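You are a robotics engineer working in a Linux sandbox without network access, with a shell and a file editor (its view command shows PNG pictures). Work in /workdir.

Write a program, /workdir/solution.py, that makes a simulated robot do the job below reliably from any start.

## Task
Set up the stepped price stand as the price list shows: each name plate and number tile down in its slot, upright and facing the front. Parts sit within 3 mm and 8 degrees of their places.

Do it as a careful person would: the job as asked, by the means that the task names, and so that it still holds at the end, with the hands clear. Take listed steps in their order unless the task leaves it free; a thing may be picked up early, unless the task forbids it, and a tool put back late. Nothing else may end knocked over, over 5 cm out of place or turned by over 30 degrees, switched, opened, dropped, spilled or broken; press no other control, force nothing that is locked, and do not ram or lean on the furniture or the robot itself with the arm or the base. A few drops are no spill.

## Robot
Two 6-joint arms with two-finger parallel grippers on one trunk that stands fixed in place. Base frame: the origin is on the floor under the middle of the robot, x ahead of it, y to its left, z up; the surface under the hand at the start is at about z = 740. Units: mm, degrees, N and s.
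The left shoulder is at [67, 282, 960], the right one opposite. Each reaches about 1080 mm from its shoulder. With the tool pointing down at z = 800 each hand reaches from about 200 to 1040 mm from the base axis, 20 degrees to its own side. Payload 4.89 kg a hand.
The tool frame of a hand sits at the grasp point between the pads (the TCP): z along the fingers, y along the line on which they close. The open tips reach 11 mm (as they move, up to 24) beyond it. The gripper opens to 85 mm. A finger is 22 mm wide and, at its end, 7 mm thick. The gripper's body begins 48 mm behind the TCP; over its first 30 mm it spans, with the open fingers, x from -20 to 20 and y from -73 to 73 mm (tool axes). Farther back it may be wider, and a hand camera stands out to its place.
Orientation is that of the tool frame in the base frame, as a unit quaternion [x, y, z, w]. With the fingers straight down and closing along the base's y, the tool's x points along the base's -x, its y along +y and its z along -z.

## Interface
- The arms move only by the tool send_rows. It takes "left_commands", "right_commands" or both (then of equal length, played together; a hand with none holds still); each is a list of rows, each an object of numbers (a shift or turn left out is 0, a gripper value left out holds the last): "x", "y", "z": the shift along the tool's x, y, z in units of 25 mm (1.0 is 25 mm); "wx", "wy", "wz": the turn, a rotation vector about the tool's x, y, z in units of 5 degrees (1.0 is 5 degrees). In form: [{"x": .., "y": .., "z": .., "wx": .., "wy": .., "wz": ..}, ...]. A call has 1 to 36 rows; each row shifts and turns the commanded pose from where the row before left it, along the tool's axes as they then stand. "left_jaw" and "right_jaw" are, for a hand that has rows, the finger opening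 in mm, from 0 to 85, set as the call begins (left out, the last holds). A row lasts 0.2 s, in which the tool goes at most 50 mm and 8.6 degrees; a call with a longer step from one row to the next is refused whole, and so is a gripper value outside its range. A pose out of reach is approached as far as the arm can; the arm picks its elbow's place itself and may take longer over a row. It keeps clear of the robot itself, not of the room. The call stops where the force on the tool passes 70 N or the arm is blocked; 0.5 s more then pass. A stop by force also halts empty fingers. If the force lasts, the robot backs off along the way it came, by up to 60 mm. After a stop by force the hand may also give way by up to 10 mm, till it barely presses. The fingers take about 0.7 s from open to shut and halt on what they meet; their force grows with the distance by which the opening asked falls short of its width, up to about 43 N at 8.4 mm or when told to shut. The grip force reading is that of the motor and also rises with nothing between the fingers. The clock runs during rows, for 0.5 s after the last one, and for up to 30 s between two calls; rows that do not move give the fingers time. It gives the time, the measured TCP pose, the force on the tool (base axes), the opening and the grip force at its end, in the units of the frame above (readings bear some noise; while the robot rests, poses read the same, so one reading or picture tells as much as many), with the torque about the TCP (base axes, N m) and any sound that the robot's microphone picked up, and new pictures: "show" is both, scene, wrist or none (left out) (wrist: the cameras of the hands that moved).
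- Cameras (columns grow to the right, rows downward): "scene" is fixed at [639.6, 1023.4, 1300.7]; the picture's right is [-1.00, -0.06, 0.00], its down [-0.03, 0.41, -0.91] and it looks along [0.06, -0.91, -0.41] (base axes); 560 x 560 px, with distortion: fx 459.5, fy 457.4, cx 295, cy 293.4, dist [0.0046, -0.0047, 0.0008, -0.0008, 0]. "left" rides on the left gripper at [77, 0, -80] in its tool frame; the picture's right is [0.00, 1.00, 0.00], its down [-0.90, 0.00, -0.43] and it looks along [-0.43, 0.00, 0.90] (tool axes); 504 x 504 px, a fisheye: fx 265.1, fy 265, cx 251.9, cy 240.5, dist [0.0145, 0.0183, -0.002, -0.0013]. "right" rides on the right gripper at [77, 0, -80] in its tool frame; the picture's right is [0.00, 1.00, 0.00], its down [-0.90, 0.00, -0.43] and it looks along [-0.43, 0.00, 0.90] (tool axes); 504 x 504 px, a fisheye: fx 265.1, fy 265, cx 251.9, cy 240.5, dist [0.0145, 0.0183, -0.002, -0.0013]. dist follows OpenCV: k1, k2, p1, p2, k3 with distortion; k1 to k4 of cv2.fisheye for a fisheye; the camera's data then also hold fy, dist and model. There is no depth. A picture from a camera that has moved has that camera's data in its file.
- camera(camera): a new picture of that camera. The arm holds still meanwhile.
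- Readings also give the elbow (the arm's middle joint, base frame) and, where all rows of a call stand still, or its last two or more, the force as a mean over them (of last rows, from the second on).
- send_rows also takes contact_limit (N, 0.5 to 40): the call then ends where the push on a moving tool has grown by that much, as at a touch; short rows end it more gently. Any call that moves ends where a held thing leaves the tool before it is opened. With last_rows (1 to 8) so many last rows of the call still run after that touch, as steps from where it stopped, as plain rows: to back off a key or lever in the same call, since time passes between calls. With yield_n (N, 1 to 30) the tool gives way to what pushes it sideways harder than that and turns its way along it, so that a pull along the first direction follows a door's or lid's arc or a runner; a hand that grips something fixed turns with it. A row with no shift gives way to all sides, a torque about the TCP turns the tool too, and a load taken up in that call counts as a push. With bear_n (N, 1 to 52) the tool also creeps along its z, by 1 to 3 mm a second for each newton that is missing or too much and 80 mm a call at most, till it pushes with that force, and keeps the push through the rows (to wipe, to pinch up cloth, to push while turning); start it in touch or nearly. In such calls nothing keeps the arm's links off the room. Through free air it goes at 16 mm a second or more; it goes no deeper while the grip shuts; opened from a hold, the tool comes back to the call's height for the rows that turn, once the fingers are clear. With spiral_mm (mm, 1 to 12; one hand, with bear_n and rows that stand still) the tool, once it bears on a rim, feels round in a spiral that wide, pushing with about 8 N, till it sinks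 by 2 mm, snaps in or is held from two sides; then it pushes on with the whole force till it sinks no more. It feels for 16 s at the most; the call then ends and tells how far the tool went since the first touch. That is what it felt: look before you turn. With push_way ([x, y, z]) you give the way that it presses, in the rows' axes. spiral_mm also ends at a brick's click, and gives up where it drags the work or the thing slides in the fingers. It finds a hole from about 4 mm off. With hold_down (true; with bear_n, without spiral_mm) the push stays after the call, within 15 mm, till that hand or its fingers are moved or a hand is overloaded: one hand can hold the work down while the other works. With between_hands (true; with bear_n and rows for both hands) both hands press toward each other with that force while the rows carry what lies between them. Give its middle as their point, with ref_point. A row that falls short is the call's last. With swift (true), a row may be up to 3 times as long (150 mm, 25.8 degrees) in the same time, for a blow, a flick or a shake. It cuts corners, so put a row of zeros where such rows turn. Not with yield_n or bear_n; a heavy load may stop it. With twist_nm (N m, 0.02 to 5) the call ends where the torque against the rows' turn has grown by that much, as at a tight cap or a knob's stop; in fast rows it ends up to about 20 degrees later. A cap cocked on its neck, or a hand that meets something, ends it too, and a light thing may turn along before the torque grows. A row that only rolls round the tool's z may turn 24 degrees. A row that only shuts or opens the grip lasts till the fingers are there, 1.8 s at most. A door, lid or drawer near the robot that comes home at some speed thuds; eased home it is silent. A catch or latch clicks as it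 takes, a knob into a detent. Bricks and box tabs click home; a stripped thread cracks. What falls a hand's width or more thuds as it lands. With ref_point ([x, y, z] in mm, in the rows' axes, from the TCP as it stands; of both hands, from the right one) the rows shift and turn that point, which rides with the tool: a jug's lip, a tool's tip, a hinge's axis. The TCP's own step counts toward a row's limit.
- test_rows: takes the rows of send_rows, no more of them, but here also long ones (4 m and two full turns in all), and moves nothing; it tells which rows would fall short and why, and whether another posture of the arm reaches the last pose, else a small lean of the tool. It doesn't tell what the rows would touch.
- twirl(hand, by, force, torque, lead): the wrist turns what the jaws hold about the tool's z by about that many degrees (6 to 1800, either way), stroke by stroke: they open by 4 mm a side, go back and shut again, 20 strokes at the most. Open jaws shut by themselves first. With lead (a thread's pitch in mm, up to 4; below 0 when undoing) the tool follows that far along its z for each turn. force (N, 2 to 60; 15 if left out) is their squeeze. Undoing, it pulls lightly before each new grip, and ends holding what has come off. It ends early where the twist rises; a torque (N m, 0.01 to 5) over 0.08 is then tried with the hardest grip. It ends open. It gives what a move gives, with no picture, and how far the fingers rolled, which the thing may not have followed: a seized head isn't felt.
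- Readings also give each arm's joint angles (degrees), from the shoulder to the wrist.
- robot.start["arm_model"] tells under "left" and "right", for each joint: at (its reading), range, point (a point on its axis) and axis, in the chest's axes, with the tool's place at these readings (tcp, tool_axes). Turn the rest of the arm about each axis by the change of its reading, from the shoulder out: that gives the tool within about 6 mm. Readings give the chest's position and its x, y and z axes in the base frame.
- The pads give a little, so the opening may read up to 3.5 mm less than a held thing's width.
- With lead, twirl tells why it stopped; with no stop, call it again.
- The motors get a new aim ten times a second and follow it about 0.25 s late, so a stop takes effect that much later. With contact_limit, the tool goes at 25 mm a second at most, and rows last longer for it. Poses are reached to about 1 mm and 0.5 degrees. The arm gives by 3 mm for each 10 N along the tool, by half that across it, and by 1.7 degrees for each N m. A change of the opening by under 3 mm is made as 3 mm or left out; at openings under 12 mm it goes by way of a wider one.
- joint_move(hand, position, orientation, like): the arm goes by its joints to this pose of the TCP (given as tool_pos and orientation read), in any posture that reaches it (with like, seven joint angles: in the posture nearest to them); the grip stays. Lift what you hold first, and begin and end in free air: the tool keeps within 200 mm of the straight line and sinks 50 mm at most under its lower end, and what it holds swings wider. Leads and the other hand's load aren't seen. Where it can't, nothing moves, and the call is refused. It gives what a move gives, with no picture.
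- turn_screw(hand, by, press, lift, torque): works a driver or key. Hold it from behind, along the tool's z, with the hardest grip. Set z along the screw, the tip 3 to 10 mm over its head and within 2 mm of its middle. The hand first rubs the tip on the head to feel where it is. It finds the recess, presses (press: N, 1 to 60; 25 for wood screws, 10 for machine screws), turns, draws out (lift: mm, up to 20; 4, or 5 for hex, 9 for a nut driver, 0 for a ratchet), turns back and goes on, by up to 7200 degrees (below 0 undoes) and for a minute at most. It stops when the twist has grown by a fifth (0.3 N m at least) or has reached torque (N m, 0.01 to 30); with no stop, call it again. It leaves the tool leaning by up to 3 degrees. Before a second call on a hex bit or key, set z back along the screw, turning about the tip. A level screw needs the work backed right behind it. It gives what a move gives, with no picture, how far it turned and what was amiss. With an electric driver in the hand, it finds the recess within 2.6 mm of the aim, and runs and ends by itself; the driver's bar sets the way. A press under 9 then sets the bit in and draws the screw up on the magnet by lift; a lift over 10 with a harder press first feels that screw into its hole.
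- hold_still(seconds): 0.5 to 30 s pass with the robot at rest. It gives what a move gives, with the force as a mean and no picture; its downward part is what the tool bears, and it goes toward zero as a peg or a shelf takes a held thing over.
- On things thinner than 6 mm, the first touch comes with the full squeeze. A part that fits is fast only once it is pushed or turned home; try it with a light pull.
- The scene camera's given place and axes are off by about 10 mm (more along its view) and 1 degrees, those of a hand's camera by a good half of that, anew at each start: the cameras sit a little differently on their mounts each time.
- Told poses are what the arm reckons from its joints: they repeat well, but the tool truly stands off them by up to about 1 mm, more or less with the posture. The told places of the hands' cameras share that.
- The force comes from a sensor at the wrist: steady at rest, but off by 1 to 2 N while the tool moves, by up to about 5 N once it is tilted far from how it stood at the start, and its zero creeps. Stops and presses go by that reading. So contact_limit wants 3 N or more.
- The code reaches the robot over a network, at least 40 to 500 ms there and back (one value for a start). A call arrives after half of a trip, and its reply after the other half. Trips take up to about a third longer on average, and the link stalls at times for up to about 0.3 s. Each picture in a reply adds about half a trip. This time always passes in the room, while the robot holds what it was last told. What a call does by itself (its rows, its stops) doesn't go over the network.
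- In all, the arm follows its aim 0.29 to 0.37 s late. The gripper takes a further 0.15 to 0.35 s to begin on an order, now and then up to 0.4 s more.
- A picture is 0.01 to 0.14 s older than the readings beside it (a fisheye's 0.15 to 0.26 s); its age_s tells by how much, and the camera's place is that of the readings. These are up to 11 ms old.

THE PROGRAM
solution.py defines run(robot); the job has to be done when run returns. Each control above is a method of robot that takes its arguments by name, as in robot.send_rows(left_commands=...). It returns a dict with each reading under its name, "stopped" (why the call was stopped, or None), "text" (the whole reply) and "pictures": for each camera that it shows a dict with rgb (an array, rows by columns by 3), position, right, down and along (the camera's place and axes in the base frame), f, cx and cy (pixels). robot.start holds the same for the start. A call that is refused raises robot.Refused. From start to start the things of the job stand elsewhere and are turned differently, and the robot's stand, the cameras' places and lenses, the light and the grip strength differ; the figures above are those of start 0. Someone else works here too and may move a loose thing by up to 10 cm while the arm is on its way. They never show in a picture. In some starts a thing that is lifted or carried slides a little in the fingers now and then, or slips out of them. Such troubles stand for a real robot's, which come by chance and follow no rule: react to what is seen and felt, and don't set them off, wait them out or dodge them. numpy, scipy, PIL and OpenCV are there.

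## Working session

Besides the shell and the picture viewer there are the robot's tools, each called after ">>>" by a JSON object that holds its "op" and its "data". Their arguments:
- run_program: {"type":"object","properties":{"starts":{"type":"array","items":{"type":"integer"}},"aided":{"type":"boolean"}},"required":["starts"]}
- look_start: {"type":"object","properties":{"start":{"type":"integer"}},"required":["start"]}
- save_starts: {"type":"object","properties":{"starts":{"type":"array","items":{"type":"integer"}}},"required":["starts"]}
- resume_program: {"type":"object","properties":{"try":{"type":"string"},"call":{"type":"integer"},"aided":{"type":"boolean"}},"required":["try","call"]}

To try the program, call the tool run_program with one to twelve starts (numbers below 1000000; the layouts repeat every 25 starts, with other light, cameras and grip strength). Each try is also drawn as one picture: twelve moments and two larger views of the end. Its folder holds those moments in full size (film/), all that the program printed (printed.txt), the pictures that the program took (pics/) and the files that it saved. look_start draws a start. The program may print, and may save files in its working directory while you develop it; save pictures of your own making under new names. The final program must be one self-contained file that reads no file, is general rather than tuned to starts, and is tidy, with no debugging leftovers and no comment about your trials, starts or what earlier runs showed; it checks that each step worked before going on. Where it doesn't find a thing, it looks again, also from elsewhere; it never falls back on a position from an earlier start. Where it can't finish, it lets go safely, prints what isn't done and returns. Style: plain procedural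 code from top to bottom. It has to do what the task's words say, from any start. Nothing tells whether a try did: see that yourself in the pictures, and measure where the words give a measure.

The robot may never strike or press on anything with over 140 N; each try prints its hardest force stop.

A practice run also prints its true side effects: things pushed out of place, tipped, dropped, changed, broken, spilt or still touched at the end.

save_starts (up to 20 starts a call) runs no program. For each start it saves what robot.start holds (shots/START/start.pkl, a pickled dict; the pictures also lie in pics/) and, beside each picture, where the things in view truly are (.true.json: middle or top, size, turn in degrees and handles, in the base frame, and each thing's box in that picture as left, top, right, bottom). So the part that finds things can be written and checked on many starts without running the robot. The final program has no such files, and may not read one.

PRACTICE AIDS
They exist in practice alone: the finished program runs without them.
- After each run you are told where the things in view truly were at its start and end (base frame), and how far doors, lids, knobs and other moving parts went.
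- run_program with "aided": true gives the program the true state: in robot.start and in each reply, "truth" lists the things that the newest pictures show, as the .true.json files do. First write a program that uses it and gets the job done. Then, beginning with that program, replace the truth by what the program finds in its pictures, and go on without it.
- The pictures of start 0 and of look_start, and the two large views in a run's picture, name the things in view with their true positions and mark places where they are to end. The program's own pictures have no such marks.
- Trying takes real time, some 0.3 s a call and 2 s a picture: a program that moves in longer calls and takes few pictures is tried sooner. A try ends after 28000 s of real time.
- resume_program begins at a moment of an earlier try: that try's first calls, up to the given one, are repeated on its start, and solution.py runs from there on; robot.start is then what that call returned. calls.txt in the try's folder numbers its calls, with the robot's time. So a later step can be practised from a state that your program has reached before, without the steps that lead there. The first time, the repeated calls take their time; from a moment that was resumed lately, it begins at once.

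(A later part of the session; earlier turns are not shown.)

```bash
cd /workdir && cat src/b_vision.py src/c_motion.py
```

```text
# ---------------------------------------------------------------- pictures

def make_view(world, arm, picture):
    """A picture with all that goes with it; as a node it is the tool's pose at that time."""
    axes = Rotation.from_matrix(np.column_stack([picture["right"], picture["down"], picture["along"]]))
    camera = frame(picture["position"], axes.as_rotvec(degrees=True))
    tool = camera @ inv(camera_mount())
    return {"parent": None, "local": tool, "told": tool, "arm": arm, "lens": picture,
            "rgb": np.asarray(picture["rgb"], np.float32),
            "robot": np.concatenate([arm_boxes(each, each["local"]) for each in world["arms"]])}


def camera_of(view):
    return view["local"] @ view["arm"]["mount"]["local"]


def bent(lens, angle):
    """The fisheye's image radius, in focal lengths, of a ray at this angle to its axis."""
    square = angle * angle
    k1, k2, k3, k4 = (float(k) for k in lens["dist"][:4])
    return angle * (1 + square * (k1 + square * (k2 + square * (k3 + square * k4))))


def to_pixels(lens, points):
    """Pixels of points given in the camera's axes."""
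    x, y, z = points[..., 0], points[..., 1], points[..., 2]
    radius = np.sqrt(x * x + y * y) + 1e-6
    scale = bent(lens, np.minimum(np.arctan2(radius, z), 1.5)) / radius
    return np.stack([lens["f"] * scale * x + lens["cx"], lens["fy"] * scale * y + lens["cy"]], axis=-1)


def project(view, points):
    return to_pixels(view["lens"], apply(inv(camera_of(view)), points))


def in_picture(view, pixels, border):
    lens = view["lens"]
    inside = np.all((pixels > border) & (pixels < np.array(view["rgb"].shape[1::-1]) - 1 - border), axis=-1)
    return inside & (norm(pixels - (lens["cx"], lens["cy"]), axis=-1) < 1.1 * lens["f"] - border)


def sample(image, pixels):
    return cv2.remap(image, pixels.astype(np.float32), None, cv2.INTER_LINEAR, borderMode=cv2.BORDER_REPLICATE)


def unhidden(world, view, points, without=None):
    """Which points the view shows, with nothing known in front of them."""
    eye = camera_of(view)[:3, 3]
    boxes = np.concatenate([known_boxes(world, without)[0], grown(view["robot"], 2.0)])
    free = ray_hits(eye, unit(points - eye), boxes).min(0) > norm(points - eye, axis=1) - 2
    return free & in_picture(view, project(view, points), 2)


# ---------------------------------------------------------------- fine fit of outlines

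def visible_edges(world, view, bodies):
    """The edge samples that the view should show clearly, and the number of each one's body."""
    eye = camera_of(view)[:3, 3]
    edges = [moved_edges(pose_of(body), open_edges(body)) for body in bodies]
    owners = np.repeat(np.arange(len(bodies)), [len(each) for each in edges])
    edges = np.vstack(edges)
    keep = on_outline(edges, eye) & in_picture(view, project(view, edges[:, :3]), 8)
    keep &= np.abs(dot(unit(edges[:, :3] - eye), edges[:, 3:6])) < 0.985
    edges, owners = edges[keep], owners[keep]

    boxes, colours = known_boxes(world)
    boxes, colours = np.concatenate([boxes, view["robot"]]), np.r_[colours, [BLACK] * len(view["robot"])]
    beside = edges[:, :3] + outward(edges) * 0.008 * norm(edges[:, :3] - eye, axis=1, keepdims=True) - eye
    hits = ray_hits(eye, unit(beside), boxes)
    keep = hits.min(0) > norm(beside, axis=1) - 4
    behind = colours[hits.argmin(0)]
    if len(edges):
        behind[(behind < 0) & (sample(view["rgb"], project(view, beside + eye)[None])[0].min(1) > 245)] = WHITE   # glare
    keep &= (edges[:, 13] > 0) | (behind != edges[:, 12])
    edges[(edges[:, 12] == WHITE) & (behind == WOOD), 12] = WHITE_ON_WOOD
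    edges[(edges[:, 12] == WHITE) & (behind < 0), 12] = WHITE_ON_TABLE
    return edges[keep], owners[keep]


def find_edges(view, edges, reach):
    """Look across each sample for its edge, up to reach pixels away.

    Gives the offsets in pixels (nan: no edge) and their gradients by the point's position.
    """
    points = edges[:, :3]
    pixels = project(view, points)
    slopes = np.stack([project(view, points + axis) - project(view, points - axis) for axis in np.eye(3) / 2], -1)
    along = unit(np.einsum("nij,nj->ni", slopes, edges[:, 3:6]))
    across = along[:, ::-1] * (1, -1)
    across *= np.sign(np.einsum("ni,nij,nj->n", across, slopes, outward(edges)))[:, None]
    steps = np.arange(-reach - 1.25, reach + 1.3, 0.5)
    line = pixels[:, None] + steps[:, None] * across[:, None]
    rgb = sum(sample(view["rgb"], line + shift * along[:, None]) for shift in (-1.2, 0, 1.2)) / 3
    drop = np.einsum("nsc,nmc->nsm", rgb[:, :-3] - rgb[:, 3:], CHANNELS[edges[:, 12].astype(int)]).max(-1)
    before, middle, after, places = drop[:, :-2], drop[:, 1:-1], drop[:, 2:], steps[1:-4] + 0.75
    needed = 3.0 + 0.06 * rgb[:, 2:-3].mean(-1)
    peaks = (middle >= before) & (middle > after) & (middle > needed)
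    merit = peaks * np.sqrt(np.abs(middle) / needed) / (1 + (places / reach) ** 2)
    best = np.arange(len(edges)), merit.argmax(1)
    shift = (after[best] - before[best]) / np.maximum(2 * middle[best] - before[best] - after[best], 1e-3) / 4
    return np.where(peaks[best], places[best[1]] + shift, np.nan), np.einsum("ni,nij->nj", across, slopes)


def measure_edges(view, edges, reach):
    """Like find_edges, but a part's narrow side may lie in shadow, so that its edge shows anywhere across it."""
    offsets, gradients = find_edges(view, edges, reach)
    sights = unit(camera_of(view)[:3, 3] - edges[:, :3])
    narrow = np.flatnonzero((edges[:, 15] < 7) & (edges[:, 11] < 0.7) & (dot(sights, edges[:, 6:9]) < -0.2))
    if len(narrow):
        twins = edges[narrow]
        twins[:, :3] -= twins[:, 6:9] * twins[:, 15:]
        twins[twins[:, 12] == WHITE_ON_TABLE, 12] = WHITE
        outer, inner = offsets[narrow], find_edges(view, twins, reach)[0]
        offsets[narrow] = np.where(np.isnan(outer) | (np.abs(inner) < np.abs(outer)), inner, outer)
        gradients[narrow[(outer < -0.3) & (inner > 0.3)]] = 0
    return offsets, gradients


def spread(*deviations):
    """Covariance of a node's shift and turn, in its own axes."""
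    return np.diag(np.square(deviations, dtype=float))


def standing(fixture, shift):
    """A fixture as an unknown: level on the table, about that far from where it is thought to be."""
    return fixture, on_table(fixture["local"]), spread(shift, shift, 1, 0.2, 0.2, shift / 3)


def wobbling(view):
    """A view as an unknown: near to the tool's pose as the robot told it."""
    shift = 0.6 if view["arm"]["calibrated"] else 5.0
    return view, view["told"], spread(*[shift] * 3, *[shift / 6] * 3)


def fit(world, views, bodies, unknowns, reaches):
    """Adjust the unknowns till the bodies' edges lie on those in the views.

    An unknown is (node, expected pose, covariance); its node is a body, a body's parent, a view or a mount.
    """
    prior = block_diag(*[inv(covariance) for _, _, covariance in unknowns])
    total = np.concatenate([twist(inv(expected) @ node["local"]) for node, expected, _ in unknowns])
    for reach in reaches:
        rows, misses = [np.zeros((0, len(prior)))], [np.zeros(0)]
        for view in views:
            edges, owners = visible_edges(world, view, bodies)
            if not len(edges):
                continue
            miss, gradient = measure_edges(view, edges, reach)
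            blocks = []
            for node, _, _ in unknowns:
                if node is view or node is view["arm"]["mount"]:
                    pose, effect = view["local"] if node is view else camera_of(view), -1.0
                else:
                    carried = np.array([body is node or body["parent"] is node for body in bodies])
                    pose, effect = pose_of(node) if carried.any() else np.eye(4), carried[owners, None]
                moment = np.radians(np.cross(edges[:, :3] - pose[:3, 3], gradient))
                blocks += [effect * gradient @ pose[:3, :3], effect * moment @ pose[:3, :3]]
            rows.append(np.hstack(blocks)[~np.isnan(miss)])
            misses.append(miss[~np.isnan(miss)])
        rows, misses = np.vstack(rows), np.concatenate(misses)
        step = np.zeros(len(prior))
        for scale in reach * np.array([1, 0.5, 0.3, 0.25, 0.25]):
            weighted = rows.T / (1 + ((misses - rows @ step) / scale) ** 2) / (0.35 * reach) ** 2
            step = np.linalg.solve(weighted @ rows + prior, weighted @ misses - prior @ total)
        total += step
        for (node, expected, _), change in zip(unknowns, total.reshape(-1, 6)):
            node["local"] = expected @ frame(change[:3], change[3:])


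def agreement(world, views, bodies, tolerance=1.5, least=6):
    """Share of the expected edges that the views show, for the edges' worst direction; None if too few show."""
    found, directions = [np.zeros(0, bool)], [np.zeros(0, int)]
    for view in views:
        edges, _ = visible_edges(world, view, bodies)
        edges = edges[(edges[:, 12] != BLACK) | (edges[:, 2] > TABLE + 3)]   # a black foot merges with its shadow
        if len(edges):
            found.append(np.abs(measure_edges(view, edges, tolerance + 0.5)[0]) < tolerance)
            directions.append(np.abs(edges[:, 3:6] @ pose_of(bodies[0])[:3, :3]).argmax(1))
    found, directions = np.concatenate(found), np.concatenate(directions)
    if len(found) < least:
        return None
    return min((found[directions == axis].sum() + 6 * found.mean()) / ((directions == axis).sum() + 6)
               for axis in range(3))


# ---------------------------------------------------------------- coarse search

def search_maps(world, view):
    """For a view: how much each pixel looks like each colour, and how far away the known things are."""
    red, green, blue = cv2.split(cv2.GaussianBlur(view["rgb"], (0, 0), 0.8) + 12)
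    warm = np.log(green / blue)
    looks = np.stack([-np.log(np.maximum(red, blue)) / 0.45, np.log(np.maximum(blue, 1.3 * (red - green))) / 0.3,
                      np.maximum(warm, 0.55) / 0.35, np.minimum(warm, 0.55) / 0.2])

    lens, camera = view["lens"], camera_of(view)
    height, width = red.shape
    pixels = np.stack(np.meshgrid(np.arange(1, width, 3), np.arange(1, height, 3)), axis=-1)
    plane = (pixels - (lens["cx"], lens["cy"])) / (lens["f"], lens["fy"])
    angles = np.linspace(0, 1.5, 200)
    angle = np.interp(norm(plane, axis=-1, keepdims=True), bent(lens, angles), angles)
    rays = np.concatenate([unit(plane) * np.sin(angle), np.cos(angle)], axis=-1).reshape(-1, 3) @ camera[:3, :3].T
    boxes, colours = known_boxes(world)
    hits = ray_hits(camera[:3, 3], rays, boxes)
    usable = np.isinf(ray_hits(camera[:3, 3], rays, grown(view["robot"], 2 if view["arm"]["calibrated"] else 7)))
    depth = np.where(usable.all(0) & in_picture(view, pixels, 2).ravel(), hits.min(0), 0)
    depth, colour = (cv2.resize(each.reshape(pixels.shape[:2]).astype(np.float32), (width, height),
                                interpolation=cv2.INTER_NEAREST) for each in (depth, colours[hits.argmin(0)]))
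    taken = np.stack([cv2.dilate(np.uint8(colour == each), np.ones((3, 3))) > 0 for each in range(len(looks))])
    taken[[WHITE, YELLOW]] |= colour == UNKNOWN
    return {"lens": lens, "camera": camera, "looks": looks, "depth": depth, "taken": taken}


def map_index(maps, points):
    """Row and column in the maps of points given in the camera's axes."""
    pixels = np.rint(to_pixels(maps["lens"], points)).astype(np.int32)
    height, width = maps["depth"].shape
    return np.clip(pixels[..., 1], 0, height - 1), np.clip(pixels[..., 0], 0, width - 1)


def outline_scores(all_maps, edges, poses, gap):
    """For each pose, how well its outline parts the thing's colour from others, looking gap mm to either side."""
    scores = np.zeros(len(poses))
    probes = np.concatenate([edges[:, :3] - gap * outward(edges), edges[:, :3] + gap * outward(edges)])
    for maps, first in itertools.product(all_maps, range(0, len(poses), 2000)):
        seen = inv(maps["camera"]) @ poses[first:first + 2000]
        pose, edge = np.nonzero(on_outline(edges, inv(seen)[:, :3, 3]))
        points = apply(seen.astype(np.float32), probes.astype(np.float32))
        inner, colour = points[pose, edge], edges[edge, 12].astype(int)
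        inside, outside = map_index(maps, inner), map_index(maps, points[pose, edge + len(edges)])
        shown = (maps["depth"][inside] > norm(inner, axis=1) - 2 * gap - 4) & (maps["depth"][outside] > 0)
        contrast = np.tanh(maps["looks"][(colour, *inside)] - maps["looks"][(colour, *outside)])
        merit = np.where(maps["taken"][(colour, *inside)], -0.1, contrast - 0.15)
        scores[first:first + 2000] += np.bincount(pose, merit * shown, len(seen))
    return scores


def distinct(poses, scores, count, distance):
    """The best poses that differ from each other by that distance or by a good turn."""
    chosen = []
    scores = scores.copy()
    while len(chosen) < count and np.isfinite(scores.max()):
        best = poses[scores.argmax()]
        chosen.append(best)
        near = norm(poses[:, :3, 3] - best[:3, 3], axis=1) < distance
        scores[near & (np.sum(poses[:, :3, :3] * best[:3, :3], axis=(1, 2)) > 2.85)] = -np.inf
    return np.array(chosen)


def climb(world, all_maps, edges, poses, freedom, gaps):
    """Improve each pose by random steps of freedom times the gap; gives the poses, best first."""
    for gap in gaps:
        steps = world["random"].normal(size=(len(poses), 40, 6)) * freedom * gap
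        steps *= np.linspace(0, 1.3, 40)[:, None]
        tried = poses[:, None] @ frame(steps[..., :3], steps[..., 3:])
        scores = outline_scores(all_maps, edges, tried.reshape(-1, 4, 4), gap).reshape(len(poses), -1)
        poses = tried[np.arange(len(poses)), scores.argmax(1)]
    return distinct(poses, scores.max(1), len(poses), 3 * gaps[-1])


def guess_fixture(world, views, fixture, centre, radius, headings):
    """Likely poses of the stand, a rack or the list within radius of centre, best first."""
    fixture["local"] = None
    all_maps = [search_maps(world, view) for view in views]
    edges = np.vstack([fixture["edges"]] + [moved_edges(part["local"], part["edges"][::3])
                                            for part in parts_in(fixture)])
    edges = edges[edges[:, 14] < 0]
    bold = edges[edges[:, 12] == edges[0, 12]]
    offsets = np.arange(-radius, radius + 1, 30)
    places = np.array([(centre[0] + x, centre[1] + y, TABLE) for x in offsets for y in offsets])
    places = places[(places[:, 0] > 200) & (norm(places[:, :2] - centre[:2], axis=1) <= radius)]
    for other in world["fixtures"]:
        if is_located(other):
            places = places[norm(places - other["local"][:3, 3], axis=1) > 150]
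    poses = (frame(places)[:, None] @ turned(2, headings)).reshape(-1, 4, 4)
    poses = distinct(poses, outline_scores(all_maps, bold[::3], poses, 20), 16, 70)
    poses = climb(world, all_maps, bold, poses, (0.7, 0.7, 0, 0, 0, 0.3), (16, 12, 10))
    return climb(world, all_maps, edges, poses, (0.7, 0.7, 0, 0, 0, 0.3), (8, 6, 5, 5))


# ---------------------------------------------------------------- moving

def note_readings(world, reply):
    for arm in world["arms"]:
        name = arm["name"]
        turn = Rotation.from_quat(reply[name + "_orientation"]).as_rotvec(degrees=True)
        arm.update(local=frame(reply[name + "_tool_pos"], turn), jaw=np.clip(reply[name + "_gripper_width"], 0, OPEN))
        if arm["part"] is not None and arm["jaw"] < 2.5:
            give_up_for_lost(arm["part"])
            arm["part"] = None


def give_up_for_lost(part):
    part.update(last_seen=pose_of(part)[:3, 3], sure=False)
    attach(part, None, None)


def line(start, end, step):
    """Poses after start up to end, at most step mm apart."""
    change = twist(inv(start) @ end)
    count = int(max(norm(change[:3]) / step, norm(change[3:]) / 7)) + 1
    return blend(start, end, np.arange(1, count + 1) / count)


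def send(world, arm, poses, jaw=None, **options):
    """Take the tool through the poses, one row for each, till the robot stops. Gives the last reply."""
    if jaw is not None:
        options[arm["name"] + "_jaw"] = float(jaw)
    for first in range(0, len(poses), 36):
        rows = []
        for pose in poses[first:first + 36]:
            change = twist(inv(arm["aim"]) @ pose) / (25, 25, 25, 5, 5, 5)
            rows.append(dict(zip(("x", "y", "z", "wx", "wy", "wz"), change.round(5).tolist())))
            arm["aim"] = pose
        reply = world["robot"].send_rows(**{arm["name"] + "_commands": rows}, **options)
        note_readings(world, reply)
        strayed = norm(twist(inv(arm["aim"]) @ arm["local"])) > 6
        arm["aim"] = blend(arm["aim"], arm["local"], 1.0 if reply["stopped"] or strayed or "bear_n" in options else 0.2)
        if reply["stopped"]:
            break
    return reply


def take_view(world, arm):
    """A picture from where the hand is, once it has settled."""
    reply = send(world, arm, [arm["aim"]] * 2, show="wrist")
    return make_view(world, arm, reply["pictures"][arm["name"]])


def fences(world):
    """Walls that keep the hands from going far beyond the things, into the unseen room."""
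    located = [fixture for fixture in world["fixtures"] if is_located(fixture)]
    if len(located) < len(world["fixtures"]):
        return []
    points = np.vstack([apply(fixture["local"], fixture["edges"][:, :3]) for fixture in located])
    shoulders = np.array([arm["base"] for arm in world["arms"]])
    walls = []
    for side in on_table(world["racks"][0]["local"]) @ turned(2, [0, 90, 180, 270]):
        limit = apply(inv(side), points)[:, 0].max() + 110
        if apply(inv(side), shoulders)[:, 0].max() + 600 < limit:
            walls.append(side @ box((limit + 200, 0, 0), (200, 2000, 2000)))
    return walls


def leeway(world):
    """The room that the stand could take up if someone shifted it, as a list of boxes."""
    stand = world["stand"]
    return [stand["local"] @ box((0, 0, 0), (252, 190, 145))] if is_located(stand) else []


def obstacles_for(world, arm, without=None):
    boxes, colours = known_boxes(world, without)
    other = next(each for each in world["arms"] if each is not arm)
    trunk = box((0, 0, 520), (120, 160, 520))
    return np.concatenate([grown(boxes, np.where(colours == UNKNOWN, 10, 0)), [trunk, *fences(world)],
                           grown(arm_boxes(other, other["park"]), 20)])


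def free_poses(arm, tools, shape, obstacles, margin, reach=SPARE_REACH):
    """Which tool poses are in reach, with the links and the shape (boxes in the tool frame) clear of obstacles."""
    if not len(tools):
        return np.zeros(0, bool)
    spare, _, links = solve_arm(arm, tools)
    free = spare > reach
    free[free] = clearance(links[free, 1:], obstacles, 10) >= 10
    free[free] = clearance(tools[free, None] @ shape, obstacles, margin) >= margin
    return free


def lifted_to(arm, pose, height):
    """The pose raised to that height, and drawn toward the shoulder as far as the reach asks."""
    inward = unit((arm["base"] - pose[:3, 3]) * (1, 1, 0))
    poses = frame(np.outer(np.arange(0, 200, 10), inward) + UP * max(0.0, height - pose[2, 3])) @ pose
    return poses[np.argmax(solve_arm(arm, poses)[0] > SPARE_REACH / 2)]


def find_route(world, arm, goal):
    """A way to the goal that rises, crosses clear of everything, if need be in a bow, and sinks; None if none does."""
    start, part = arm["aim"], arm["part"]
    obstacles = obstacles_for(world, arm, part)
    hand = hand_boxes(arm["jaw"], 1.0)
    load = np.zeros((0, 4, 4)) if part is None else part["local"] @ part["boxes"]
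    low, high = sorted((start[2, 3], goal[2, 3]))
    bows = np.vstack([np.zeros(3), 70 * compass(60), 160 * compass(90)])
    detours = itertools.product(bows, np.r_[high:TABLE + 650:20, low:high:60])
    for bow, height in sorted(detours, key=lambda detour: 1.5 * norm(detour[0]) + abs(detour[1] - high)):
        ends = np.array([lifted_to(arm, pose, height) for pose in (start, goal)])
        places, angles = ends[:, :3, 3], solve_arm(arm, ends)[1]
        count = int(max((norm(places[1] - places[0]) + 2 * norm(bow)) / 35, np.abs(angles[1] - angles[0]).sum() / 8)) + 1
        share = np.arange(1, count + 1)[:, None] / count
        crossing = wrist_pose(*(each[0] + share * (each[1] - each[0]) for each in (places, angles)))
        crossing[:, :3, 3] += bow * np.sin(np.pi * share)
        rise, sink = line(start, ends[0], 25), line(ends[1], goal, 25)
        if (free_poses(arm, crossing[:-1], np.r_[hand, grown(load, 12)], [*obstacles, *leeway(world)], 20, 0).all()
                and free_poses(arm, rise, hand, obstacles, 0, 0).all()
                and free_poses(arm, sink, np.r_[hand, grown(load, 2)], obstacles, 0, 0).all()):
            return np.concatenate([rise, crossing, sink])
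    return None


def travel(world, arm, goal):
    """Move the hand to the goal, with the other arm parked. Gives False if it doesn't get there."""
    for other in world["arms"]:
        if other is not arm:
            park(world, other)
    route = find_route(world, arm, goal)
    if route is None:
        return False
    arm["parked"] = False
    return not send(world, arm, route)["stopped"]


def park(world, arm):
    if not arm["parked"]:
        route = find_route(world, arm, arm["park"])
        if route is None or send(world, arm, route)["stopped"]:
            raise RuntimeError(f"the {arm['name']} arm can't get out of the way")
        arm["parked"] = True


def look_at(world, points, offset, arms=None, roll=None, lowest=TABLE):
    """A view of the points from as near to their middle plus offset as a hand gets.

    roll asks for an angle of the wrist's last joint, lowest for a least height of the tool.
    """
    random, count = world["random"], 20000
    strays = random.normal(size=(count, 3)) * random.uniform(0, 0.7, (count, 1)) ** 2
    leans = random.normal(size=(count, 3)) * (20, 20, 0)
    tools = frame(turn=leans) @ pointing_down((0, 0, 0), random.uniform(-180, 180, count))
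    tools[:, :3, 3] = points.mean(0) + offset + strays * norm(offset) - tools[:, :3, :3] @ CAMERA_PLACE
    rays = unit(apply(inv(tools @ camera_mount()), points[::len(points) // 24 + 1]))
    missed = (rays[..., 2] < 0.66) | (rays[..., 1] > 0.07)
    costs = 250 * norm(strays, axis=1) + 0.4 * norm(leans, axis=1) + 200 * missed.mean(1) - 60 * rays[..., 2].mean(1)
    choices = []
    for arm in arms or [arm for arm in world["arms"] if arm["part"] is not None] or world["arms"]:
        spare, angles, _ = solve_arm(arm, np.concatenate([tools, [arm["aim"]]]))
        turning = 0.06 * np.abs(angles[:-1, 3] - angles[-1, 3]) if roll is None else np.abs(angles[:-1, 3] - roll)
        total = np.where((spare[:-1] > SPARE_REACH) & (tools[:, 2, 3] > lowest), costs + turning, np.inf)
        best = np.argsort(total)[:400]
        best = best[free_poses(arm, tools[best], hand_boxes(OPEN, 1.0), obstacles_for(world, arm), 40)]
        choices += [(total[index] + 80 * arm["parked"], tools[index], arm) for index in best[:4]]
    for cost, tool, arm in sorted(choices, key=lambda choice: choice[0]):
        if np.isfinite(cost) and travel(world, arm, tool):
            if arm["part"] is None and arm["jaw"] < OPEN - 5:
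                send(world, arm, [arm["aim"]], jaw=OPEN)
            return take_view(world, arm)
    raise RuntimeError("no hand gets to a place to look from")
```

```bash
cd /workdir && cat src/e_plan.py src/e_z_lost.py
```

```text
# ---------------------------------------------------------------- planning grips

def make_grasps(size):
    """Ways to hold a part: the tool's poses in the part's frame, the widths held, the pad areas used, and costs."""
    def anchors(half):
        return (-9, -2, 2, 9) if half < 5 else np.linspace(7 - half, half - 7, int(half // 8) * 2 + 1)

    pad = np.array([(x, 0, -z) for x in np.arange(-10, 11, 2) for z in np.arange(1, 37, 2)])
    found = []
    for closing in (np.eye(4), turned(2, 90), turned(0, 90)):
        half = np.abs(size @ closing[:3, :3]).round()
        width, by_faces = 2 * half[1], half[1] == size[1]
        if width + SLACK > OPEN:
            continue
        places = frame([(x, 0, z) for x in anchors(half[0]) for z in anchors(half[2])])
        turns = (turned(1, np.arange(0, 360, 15))[:, None] @ turned(2, [0, 180])).reshape(-1, 4, 4)
        corners = frame([(0, 0, 0)] if by_faces else [(-11, 0, 0), (11, 0, 0)])
        tips = (closing @ places[:, None, None] @ turns[:, None] @ corners).reshape(-1, 4, 4)
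        points = apply(tips, pad)
        touching = np.all(np.abs(points) + 0.01 < size, axis=-1)
        area = 4.0 * touching.sum(1)
        lever = norm((points * touching[..., None]).sum(1), axis=1) / np.maximum(touching.sum(1), 1)
        tools = tips @ frame((0, 0, -tip_reach(width)))
        good = (area > (110 if by_faces else 18)) & ~touching[:, pad[:, 2] < -34].any(1)
        good[good] = clearance(tools[good, None] @ hand_boxes(width + SLACK), [box((0, 0, 0), size)], 3) >= 3
        cost = 300 / np.sqrt(area[good]) + 0.2 * lever[good] + (0 if by_faces else 20)
        found.append((tools[good], np.full(good.sum(), width), area[good], cost))
    return dict(zip(("pose", "width", "area", "cost"), map(np.concatenate, zip(*found))))


def backed(tools, distance):
    """Tool pose(s) drawn back from a grip, as steeply as the pads' plane lets them."""
    closing = tools[..., :3, 1]
    return frame(distance * unit(UP - closing * closing[..., 2:])) @ tools


def grasp_costs(world, arm, part, place, most_lean=48):
    """What each grasp costs with the part at this pose; inf where the hand can't get in and out."""
    grasps, obstacles = world["grasps"][part["size"]], obstacles_for(world, arm, part)
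    tools = place @ grasps["pose"]
    lean = np.degrees(np.arccos(np.clip(-tools[:, 2, 2], -1, 1)))
    costs = np.where(lean < most_lean, grasps["cost"] / 2 + lean ** 2 / 100, np.inf)
    for width in np.unique(grasps["width"]):
        opened, shut = hand_boxes(width + SLACK, 1.0), hand_boxes(width, 1.0)
        for poses, shape, margin, price in ((tools, shut, 0, np.inf), (tools, opened, 0, np.inf),
                                            (raised(tools, HOVER), shut, 0, np.inf),
                                            *((backed(tools, way), opened, 0, np.inf) for way in (15, 35, HOVER)),
                                            (tools, opened, 3, 10.0)):
            left = np.flatnonzero(np.isfinite(costs) & (grasps["width"] == width))
            costs[left[~free_poses(arm, poses[left], shape, obstacles, margin)]] += price
    return costs + 0.02 * np.abs(solve_arm(arm, tools)[1][:, 3])


def grasp_of(world, part, number):
    return {key: values[number] for key, values in world["grasps"][part["size"]].items()}


def make_rest(parent, local, slot=None):
    """A rest is a node where a part can be put down, on a surface or depth mm deep in a slot."""
    return {"parent": parent, "local": local, "slot": slot, "depth": 0.0 if slot is None else slot["depth"]}


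def height_over(part, rest):
    return pose_of(part)[2, 3] - pose_of(rest)[2, 3]


def free_slots(holders, part):
    return [slot for holder in holders for slot in holder["slots"] if slot["part"] is None or slot["part"] is part]


def slot_rests(holders, part):
    """All the ways in which a part can stand in the holders' empty slots."""
    rests = []
    for slot, facing, quarter in itertools.product(free_slots(holders, part), (0, 180), (0, 90, 180, 270)):
        wide, high = part["size"][::-2] if quarter % 180 else part["size"][::2]
        if wide <= slot["size"][0]:
            local = slot["local"] @ frame((high - slot["size"][2]) * UP, facing * UP) @ turned(1, quarter)
            rests.append(make_rest(slot["parent"], local, slot))
    return rests


def is_clear(world, part, rest):
    """Whether nothing lies in the way of a part that is lowered to the rest."""
    margin = 8 if rest["slot"] is None else 0
    above = raised(pose_of(rest), rest["depth"] + margin + 1) @ part["boxes"]
    return clearance(above[None], known_boxes(world, part)[0], margin)[0] >= margin


def spare_rests(world, part):
    """Where a part can wait for a new grip: in an empty rack slot any way round, or lying flat on top of one."""
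    rests = slot_rests(world["racks"], part)
    for slot, tilt, heading in itertools.product(free_slots(world["racks"], part), (90, 270), (0, 90, 180, 270)):
        height = slot["depth"] + part["size"][1] - slot["size"][2]
        rests.append(make_rest(slot["parent"], slot["local"] @ frame(height * UP, heading * UP) @ turned(0, tilt)))
    return [rest for rest in rests if is_clear(world, part, rest)]


def plan_move(world, part, slot, misses):
    """The first move, as (arm, grasp, rest), of a short chain that brings the part into the slot; None if none does.

    misses holds (arm, tool pose) of grips that came to nothing; grips like them cost more.
    """
    rests = [make_rest(part["parent"], part["noted"]), make_rest(slot["parent"], slot["local"], slot)]
    rests += spare_rests(world, part)
    poses = np.array([pose_of(rest) for rest in rests])
    remaining = 1 + np.arccos(np.clip(poses[:, 2, 2], -1, 1)) / 1.5 + [0.5 * (not rest["slot"]) for rest in rests]
    remaining[1] = 0
    grasps = world["grasps"][part["size"]]
    firm = (grasps["width"] == 2 * part["size"][1]) & (grasps["area"] > 220)
    costs, reached = {}, {0: None}
    queue = [(1 + remaining[target], 1, 0, target) for target in range(1, len(rests))]
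    heapq.heapify(queue)
    while queue and len(costs) < 150:
        _, steps, origin, target = heapq.heappop(queue)
        if target in reached:
            continue
        for number in {origin, target} - set(costs):
            costs[number] = np.array([grasp_costs(world, arm, part, poses[number])
                                      + 5 * arm["parked"] + 10 * (not arm["calibrated"]) for arm in world["arms"]])
            for arm, tool in misses * (number == 0):
                alike = np.sum((poses[0] @ grasps["pose"])[:, :3, :3] * tool[:3, :3], axis=(1, 2)) > 2.6
                costs[0] += np.outer([each is arm for each in world["arms"]], 4 + 8 * alike)
        if np.isinf(costs[0]).all():
            return None
        total = costs[origin] + costs[target] + np.where(firm | (target != 1), 0, np.inf)
        if np.isfinite(total.min()):
            arm, grasp = np.unravel_index(total.argmin(), total.shape)
            reached[target] = reached[origin] or (world["arms"][arm], grasp_of(world, part, grasp), rests[target])
            if target == 1:
                return reached[target]
            for onward in range(1, len(rests)):
                way = norm(poses[onward, :3, 3] - poses[target, :3, 3]) / 2000
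                heapq.heappush(queue, (steps + 0.6 + remaining[onward] + way, steps + 1, target, onward))
    return None


# ---------------------------------------------------------------- checking parts, and finding lost ones

def rested(world, part, poses):
    """The poses raised or lowered till the part lies on what is under it."""
    points = apply(poses, part["edges"][::2, :3])
    footprint = 0.9 * points[..., :2] + 0.1 * poses[:, None, :2, 3]
    corner = footprint.min((0, 1))
    cells = np.rint((footprint - corner) / 3).astype(int)
    x, y = 3 * np.indices(cells.max((0, 1)) + 1)
    sky = 1e5
    rays = np.stack([x, y, 0 * x - sky], axis=-1).reshape(-1, 3) / sky
    drops = ray_hits(np.r_[corner, TABLE + sky], rays, known_boxes(world, part)[0]).min(0).reshape(x.shape)
    ground = TABLE + sky - drops[cells[..., 0], cells[..., 1]]
    return frame(np.outer((ground - points[..., 2]).max(1), UP)) @ poses


def settle(world, part):
    """Note a loose part as standing in the slot, or lying flat on the surface, that its pose nearly fits."""
    pose = pose_of(part)
    for rest, flip in itertools.product(slot_rests(world["holders"], part), FLIPS):
        miss = twist(inv(pose_of(rest) @ flip) @ pose)
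        if norm(miss[:3]) < 3.5 and abs(height_over(part, rest)) < 2 and norm(miss[3:]) < 8:
            attach(part, rest["parent"], rest["local"] @ flip, rest["slot"])
            return
    tilt = np.degrees(np.cross(pose[:3, 1], UP)) * np.sign(pose[2, 1])
    flat = rested(world, part, frame(pose[:3, 3], [tilt]) @ frame(-pose[:3, 3]) @ pose)[0]
    if norm(outline_points(part) - apply(flat, part["edges"][:, :3]), axis=1).max() < 4:
        pose = flat
    attach(part, None, pose)
    for holder in world["holders"]:
        if clearance((pose @ part["boxes"])[None], holder["local"] @ holder["boxes"], 3) < 3:
            attach(part, holder, inv(holder["local"]) @ pose)


def part_in_place(world, views, part):
    """Refit a resting part, within the play of its slot, and tell whether it is there."""
    doubt = spread(2, 0.1, 2, 0.1, 2, 0.1) if abs(part["noted"][2, 1]) > 0.999 else spread(1, 1, 1, 1, 1, 1)
    if part["slot"] is not None:
        axes = block_diag(*[(inv(part["noted"]) @ part["slot"]["local"])[:3, :3]] * 2)
        leaning = np.array([0, -1.0, 0, 3.0, 0, 0])
        play = 1.0 if part["slot"]["size"] == part["size"] else 2.0
        doubt = axes @ (spread(play, 0.3, 0.1, 0.3, 0.1, 0.2) + np.outer(leaning, leaning)) @ axes.T
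    fit(world, views, [part], [(part, part["noted"], doubt)], (9, 6, 4, 3, 2))
    share = agreement(world, views, [part], 2.0)
    strayed = norm(twist(inv(part["noted"]) @ part["local"])[:3]) > 5
    return not strayed and (share is None or share > (0.65 if len(views) > 2 else 0.5))


def print_shown(world, views, part, flip, ink):
    """Near 1 if the views show this print on the flipped part's front, near -1 if they show none, 0 if it's hidden."""
    face = pose_of(part) @ flip @ frame((0, -3, 0), (90, 0, 0))
    picture, shown = flat_picture(world, views, face, part["size"][::2], part, 0.1)
    if picture is None or not is_printed(ink):
        return 0.0
    shown = cv2.erode(np.uint8(shown), np.ones((3, 3)))
    known = cv2.GaussianBlur(np.pad(ink, ((0, len(picture) - len(ink)), (0, 0))), (0, 0), 1.1)
    seen = shown * cv2.GaussianBlur(shown * ink_in(picture), (0, 0), 1.1)
    shifted = [shown * np.roll(known, shift, (0, 1)) for shift in itertools.product(range(-3, 4), repeat=2)]
    match = max(np.sum(seen * each) / (max(norm(seen), 0.35 * norm(each)) * norm(each) + 1e-9) for each in shifted)
    return (2 * match ** 2 - 1) * np.sum(shown * known ** 2) / np.sum(known ** 2)


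def identify(world, views, part):
    """Tell by the print which way round a part is, and trade places if it is really another of the unsure parts."""
    pose, fitted = pose_of(part), part["local"]
    toppled = unit((pose[:3, 3] - part["last_seen"]) * (1, 1, 0) + 10 * UP)
    choices = []
    for other, flip in itertools.product(world["parts"], FLIPS):
        if other is part or (other["size"] == part["size"] and not other["sure"]):
            trust = 0.6 * (other["sure"] and np.trace(flip) == 4) + 0.05 * toppled @ (pose @ flip)[:3, 2]
            trust -= 0 if other["sure"] else norm(pose[:2, 3] - other["last_seen"][:2]) / 5000
            choices.append((print_shown(world, views, part, flip, other["ink"]) + trust, other, flip))
    score, other, flip = max(choices, key=lambda choice: choice[0])
    here, there = (part["parent"], part["noted"] @ flip, part["slot"]), (other["parent"], other["noted"], other["slot"])
    attach(other, None, None)
    attach(part, *there)
    attach(other, *here)
    other.update(local=fitted @ flip, sure=score > 0.5)


def look_around(world, place, holder, offset, bearings):
    """Views of a place, from the offset (in the holder's axes) turned by each bearing that a hand gets to."""
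    points = place + np.array([(x, y, 0) for x in (-0.3, 0.3) for y in (-0.3, 0.3)]) * offset[2]
    views = []
    for side in on_table(holder["local"]) @ turned(2, bearings):
        with contextlib.suppress(RuntimeError):
            views.append(look_at(world, points, side[:3, :3] @ offset))
            holders_in_place(world, views[-1])
    if views:
        fit(world, views, located_bodies(world), [wobbling(view) for view in views], (5, 3, 2, 1.5))
    return views


def check_parts(world, views, place, radius):
    """Give up for lost the parts near a place that the views don't bear out. Gives the other ones there."""
    near = [part for part in world["parts"] if is_located(part) and norm(pose_of(part)[:2, 3] - place[:2]) < radius]
    for part in near:
        if not part_in_place(world, views, part) and print_shown(world, views, part, np.eye(4), part["ink"]) < 0.75:
            give_up_for_lost(part)
    return [part for part in near if is_located(part)]


def guess_part(world, views, part, centre, radius):
    """Likely poses, best first, of a part that lies, leans or stands within radius of centre."""
    random, count = world["random"], 50000
    all_maps = [search_maps(world, view) for view in views]
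    best = np.reshape([pose_of(rest) for rest in slot_rests(world["holders"], part)], (-1, 4, 4))
    best = best[norm(best[:, :2, 3] - centre[:2], axis=1) < radius]
    places = centre + random.uniform(-radius, radius, (count, 3))
    for kept in (300, 100, 100):
        tilts = np.clip(random.uniform(-30, 170, count), 0, 90)
        turns = turned(2, random.uniform(0, 360, count)) @ turned(0, tilts) @ turned(1, 90 * (np.arange(count) % 2))
        poses = np.concatenate([best, rested(world, part, frame(places) @ turns)])
        best = distinct(poses, outline_scores(all_maps, part["edges"][::2], poses, 3), kept, 8)
        places = best[(random.random(count) ** 2 * len(best)).astype(int), :3, 3] + random.normal(0, 10, (count, 3))
    freedom = (0.6, 0.6, 0.6, 2, 2, 2)
    best = climb(world, all_maps, part["edges"], best, freedom, (3, 3, 3, 2.5, 2.5))[:24]
    return climb(world, all_maps, part["edges"], best, freedom, (2.5, 2.5, 2, 2, 2, 1.5, 1.5, 1.5))


def seek_part(world, views, part, centre, radius):
    """Fit a part afresh to views that show it within radius of centre. Gives False if it isn't there."""
    attach(part, None, None)
    boxes, results = known_boxes(world)[0], [(0.5, None)]
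    for pose in guess_part(world, views, part, centre, radius)[:10]:
        part["local"] = pose
        fit(world, views, [part], [(part, pose, spread(3, 3, 3, 8, 8, 8))], (4, 3, 3, 2, 2, 1.5))
        if clearance(box(part["local"][:3, 3], (0.1, 0.1, 0.1))[None, None], boxes, 1) > 0:
            shown = sum(len(visible_edges(world, view, [part])[0]) for view in views) / len(part["edges"])
            share = np.mean([agreement(world, views, [part], tolerance) or 0.0 for tolerance in (1.0, 2.0)])
            results.append((share * shown / (shown + 0.2), part["local"]))
    part["local"] = max(results, key=lambda result: result[0])[1]
    if is_located(part):
        settle(world, part)
        part_in_place(world, views, part)
    return is_located(part)


def search_places(world, first):
    """Places that cover the holders and the table round them, from the first one outward."""
    places = np.vstack([holder["local"][:3, 3] + radius * compass(30)
                        for holder in world["holders"] for radius in (0, 110, 220)])
    chosen = [first]
    for place in places[np.argsort(norm(places - first, axis=1))]:
        if place[0] > 250 and all(norm(place[:2] - other[:2]) > 210 for other in chosen):
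            chosen.append(place)
    return chosen[1:]


def find_part(world, part):
    """Look for a lost part, and for any that it knocked, where it was last seen and then farther and farther off."""
    stand, sides = world["stand"], np.arange(0, 360, 90)
    places = [part["last_seen"]] * 2 + search_places(world, part["last_seen"])
    for number, place in enumerate(np.array(places) * (1, 1, 0) + (TABLE + 30) * UP):
        views = look_around(world, place, stand, (0, -120, 290), sides + 45 * number)
        check_parts(world, views, place, 180)
        for size in (TILE, PLATE):
            while lost := next((each for each in world["parts"] if each["size"] == size and not is_located(each)), None):
                if not seek_part(world, views, lost, place, 180):
                    break
                spot = pose_of(lost)[:3, 3]
                close = views + look_around(world, spot, stand, (0, -130, 170), sides + 45 * (number + 1))
                if not seek_part(world, close, lost, spot, 30):
                    break
                identify(world, close, lost)
        if is_located(part):
            return True
    return False


def inspect(world, holder, centre, radius, bearings):
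    """Check from a slant the places and the print of the parts within radius of a point on a holder."""
    views = look_around(world, apply(holder["local"], centre)[0], holder, (0, -125, 140), bearings)
    for part in check_parts(world, views, apply(holder["local"], centre)[0], radius):
        if is_located(part):
            identify(world, views, part)
```

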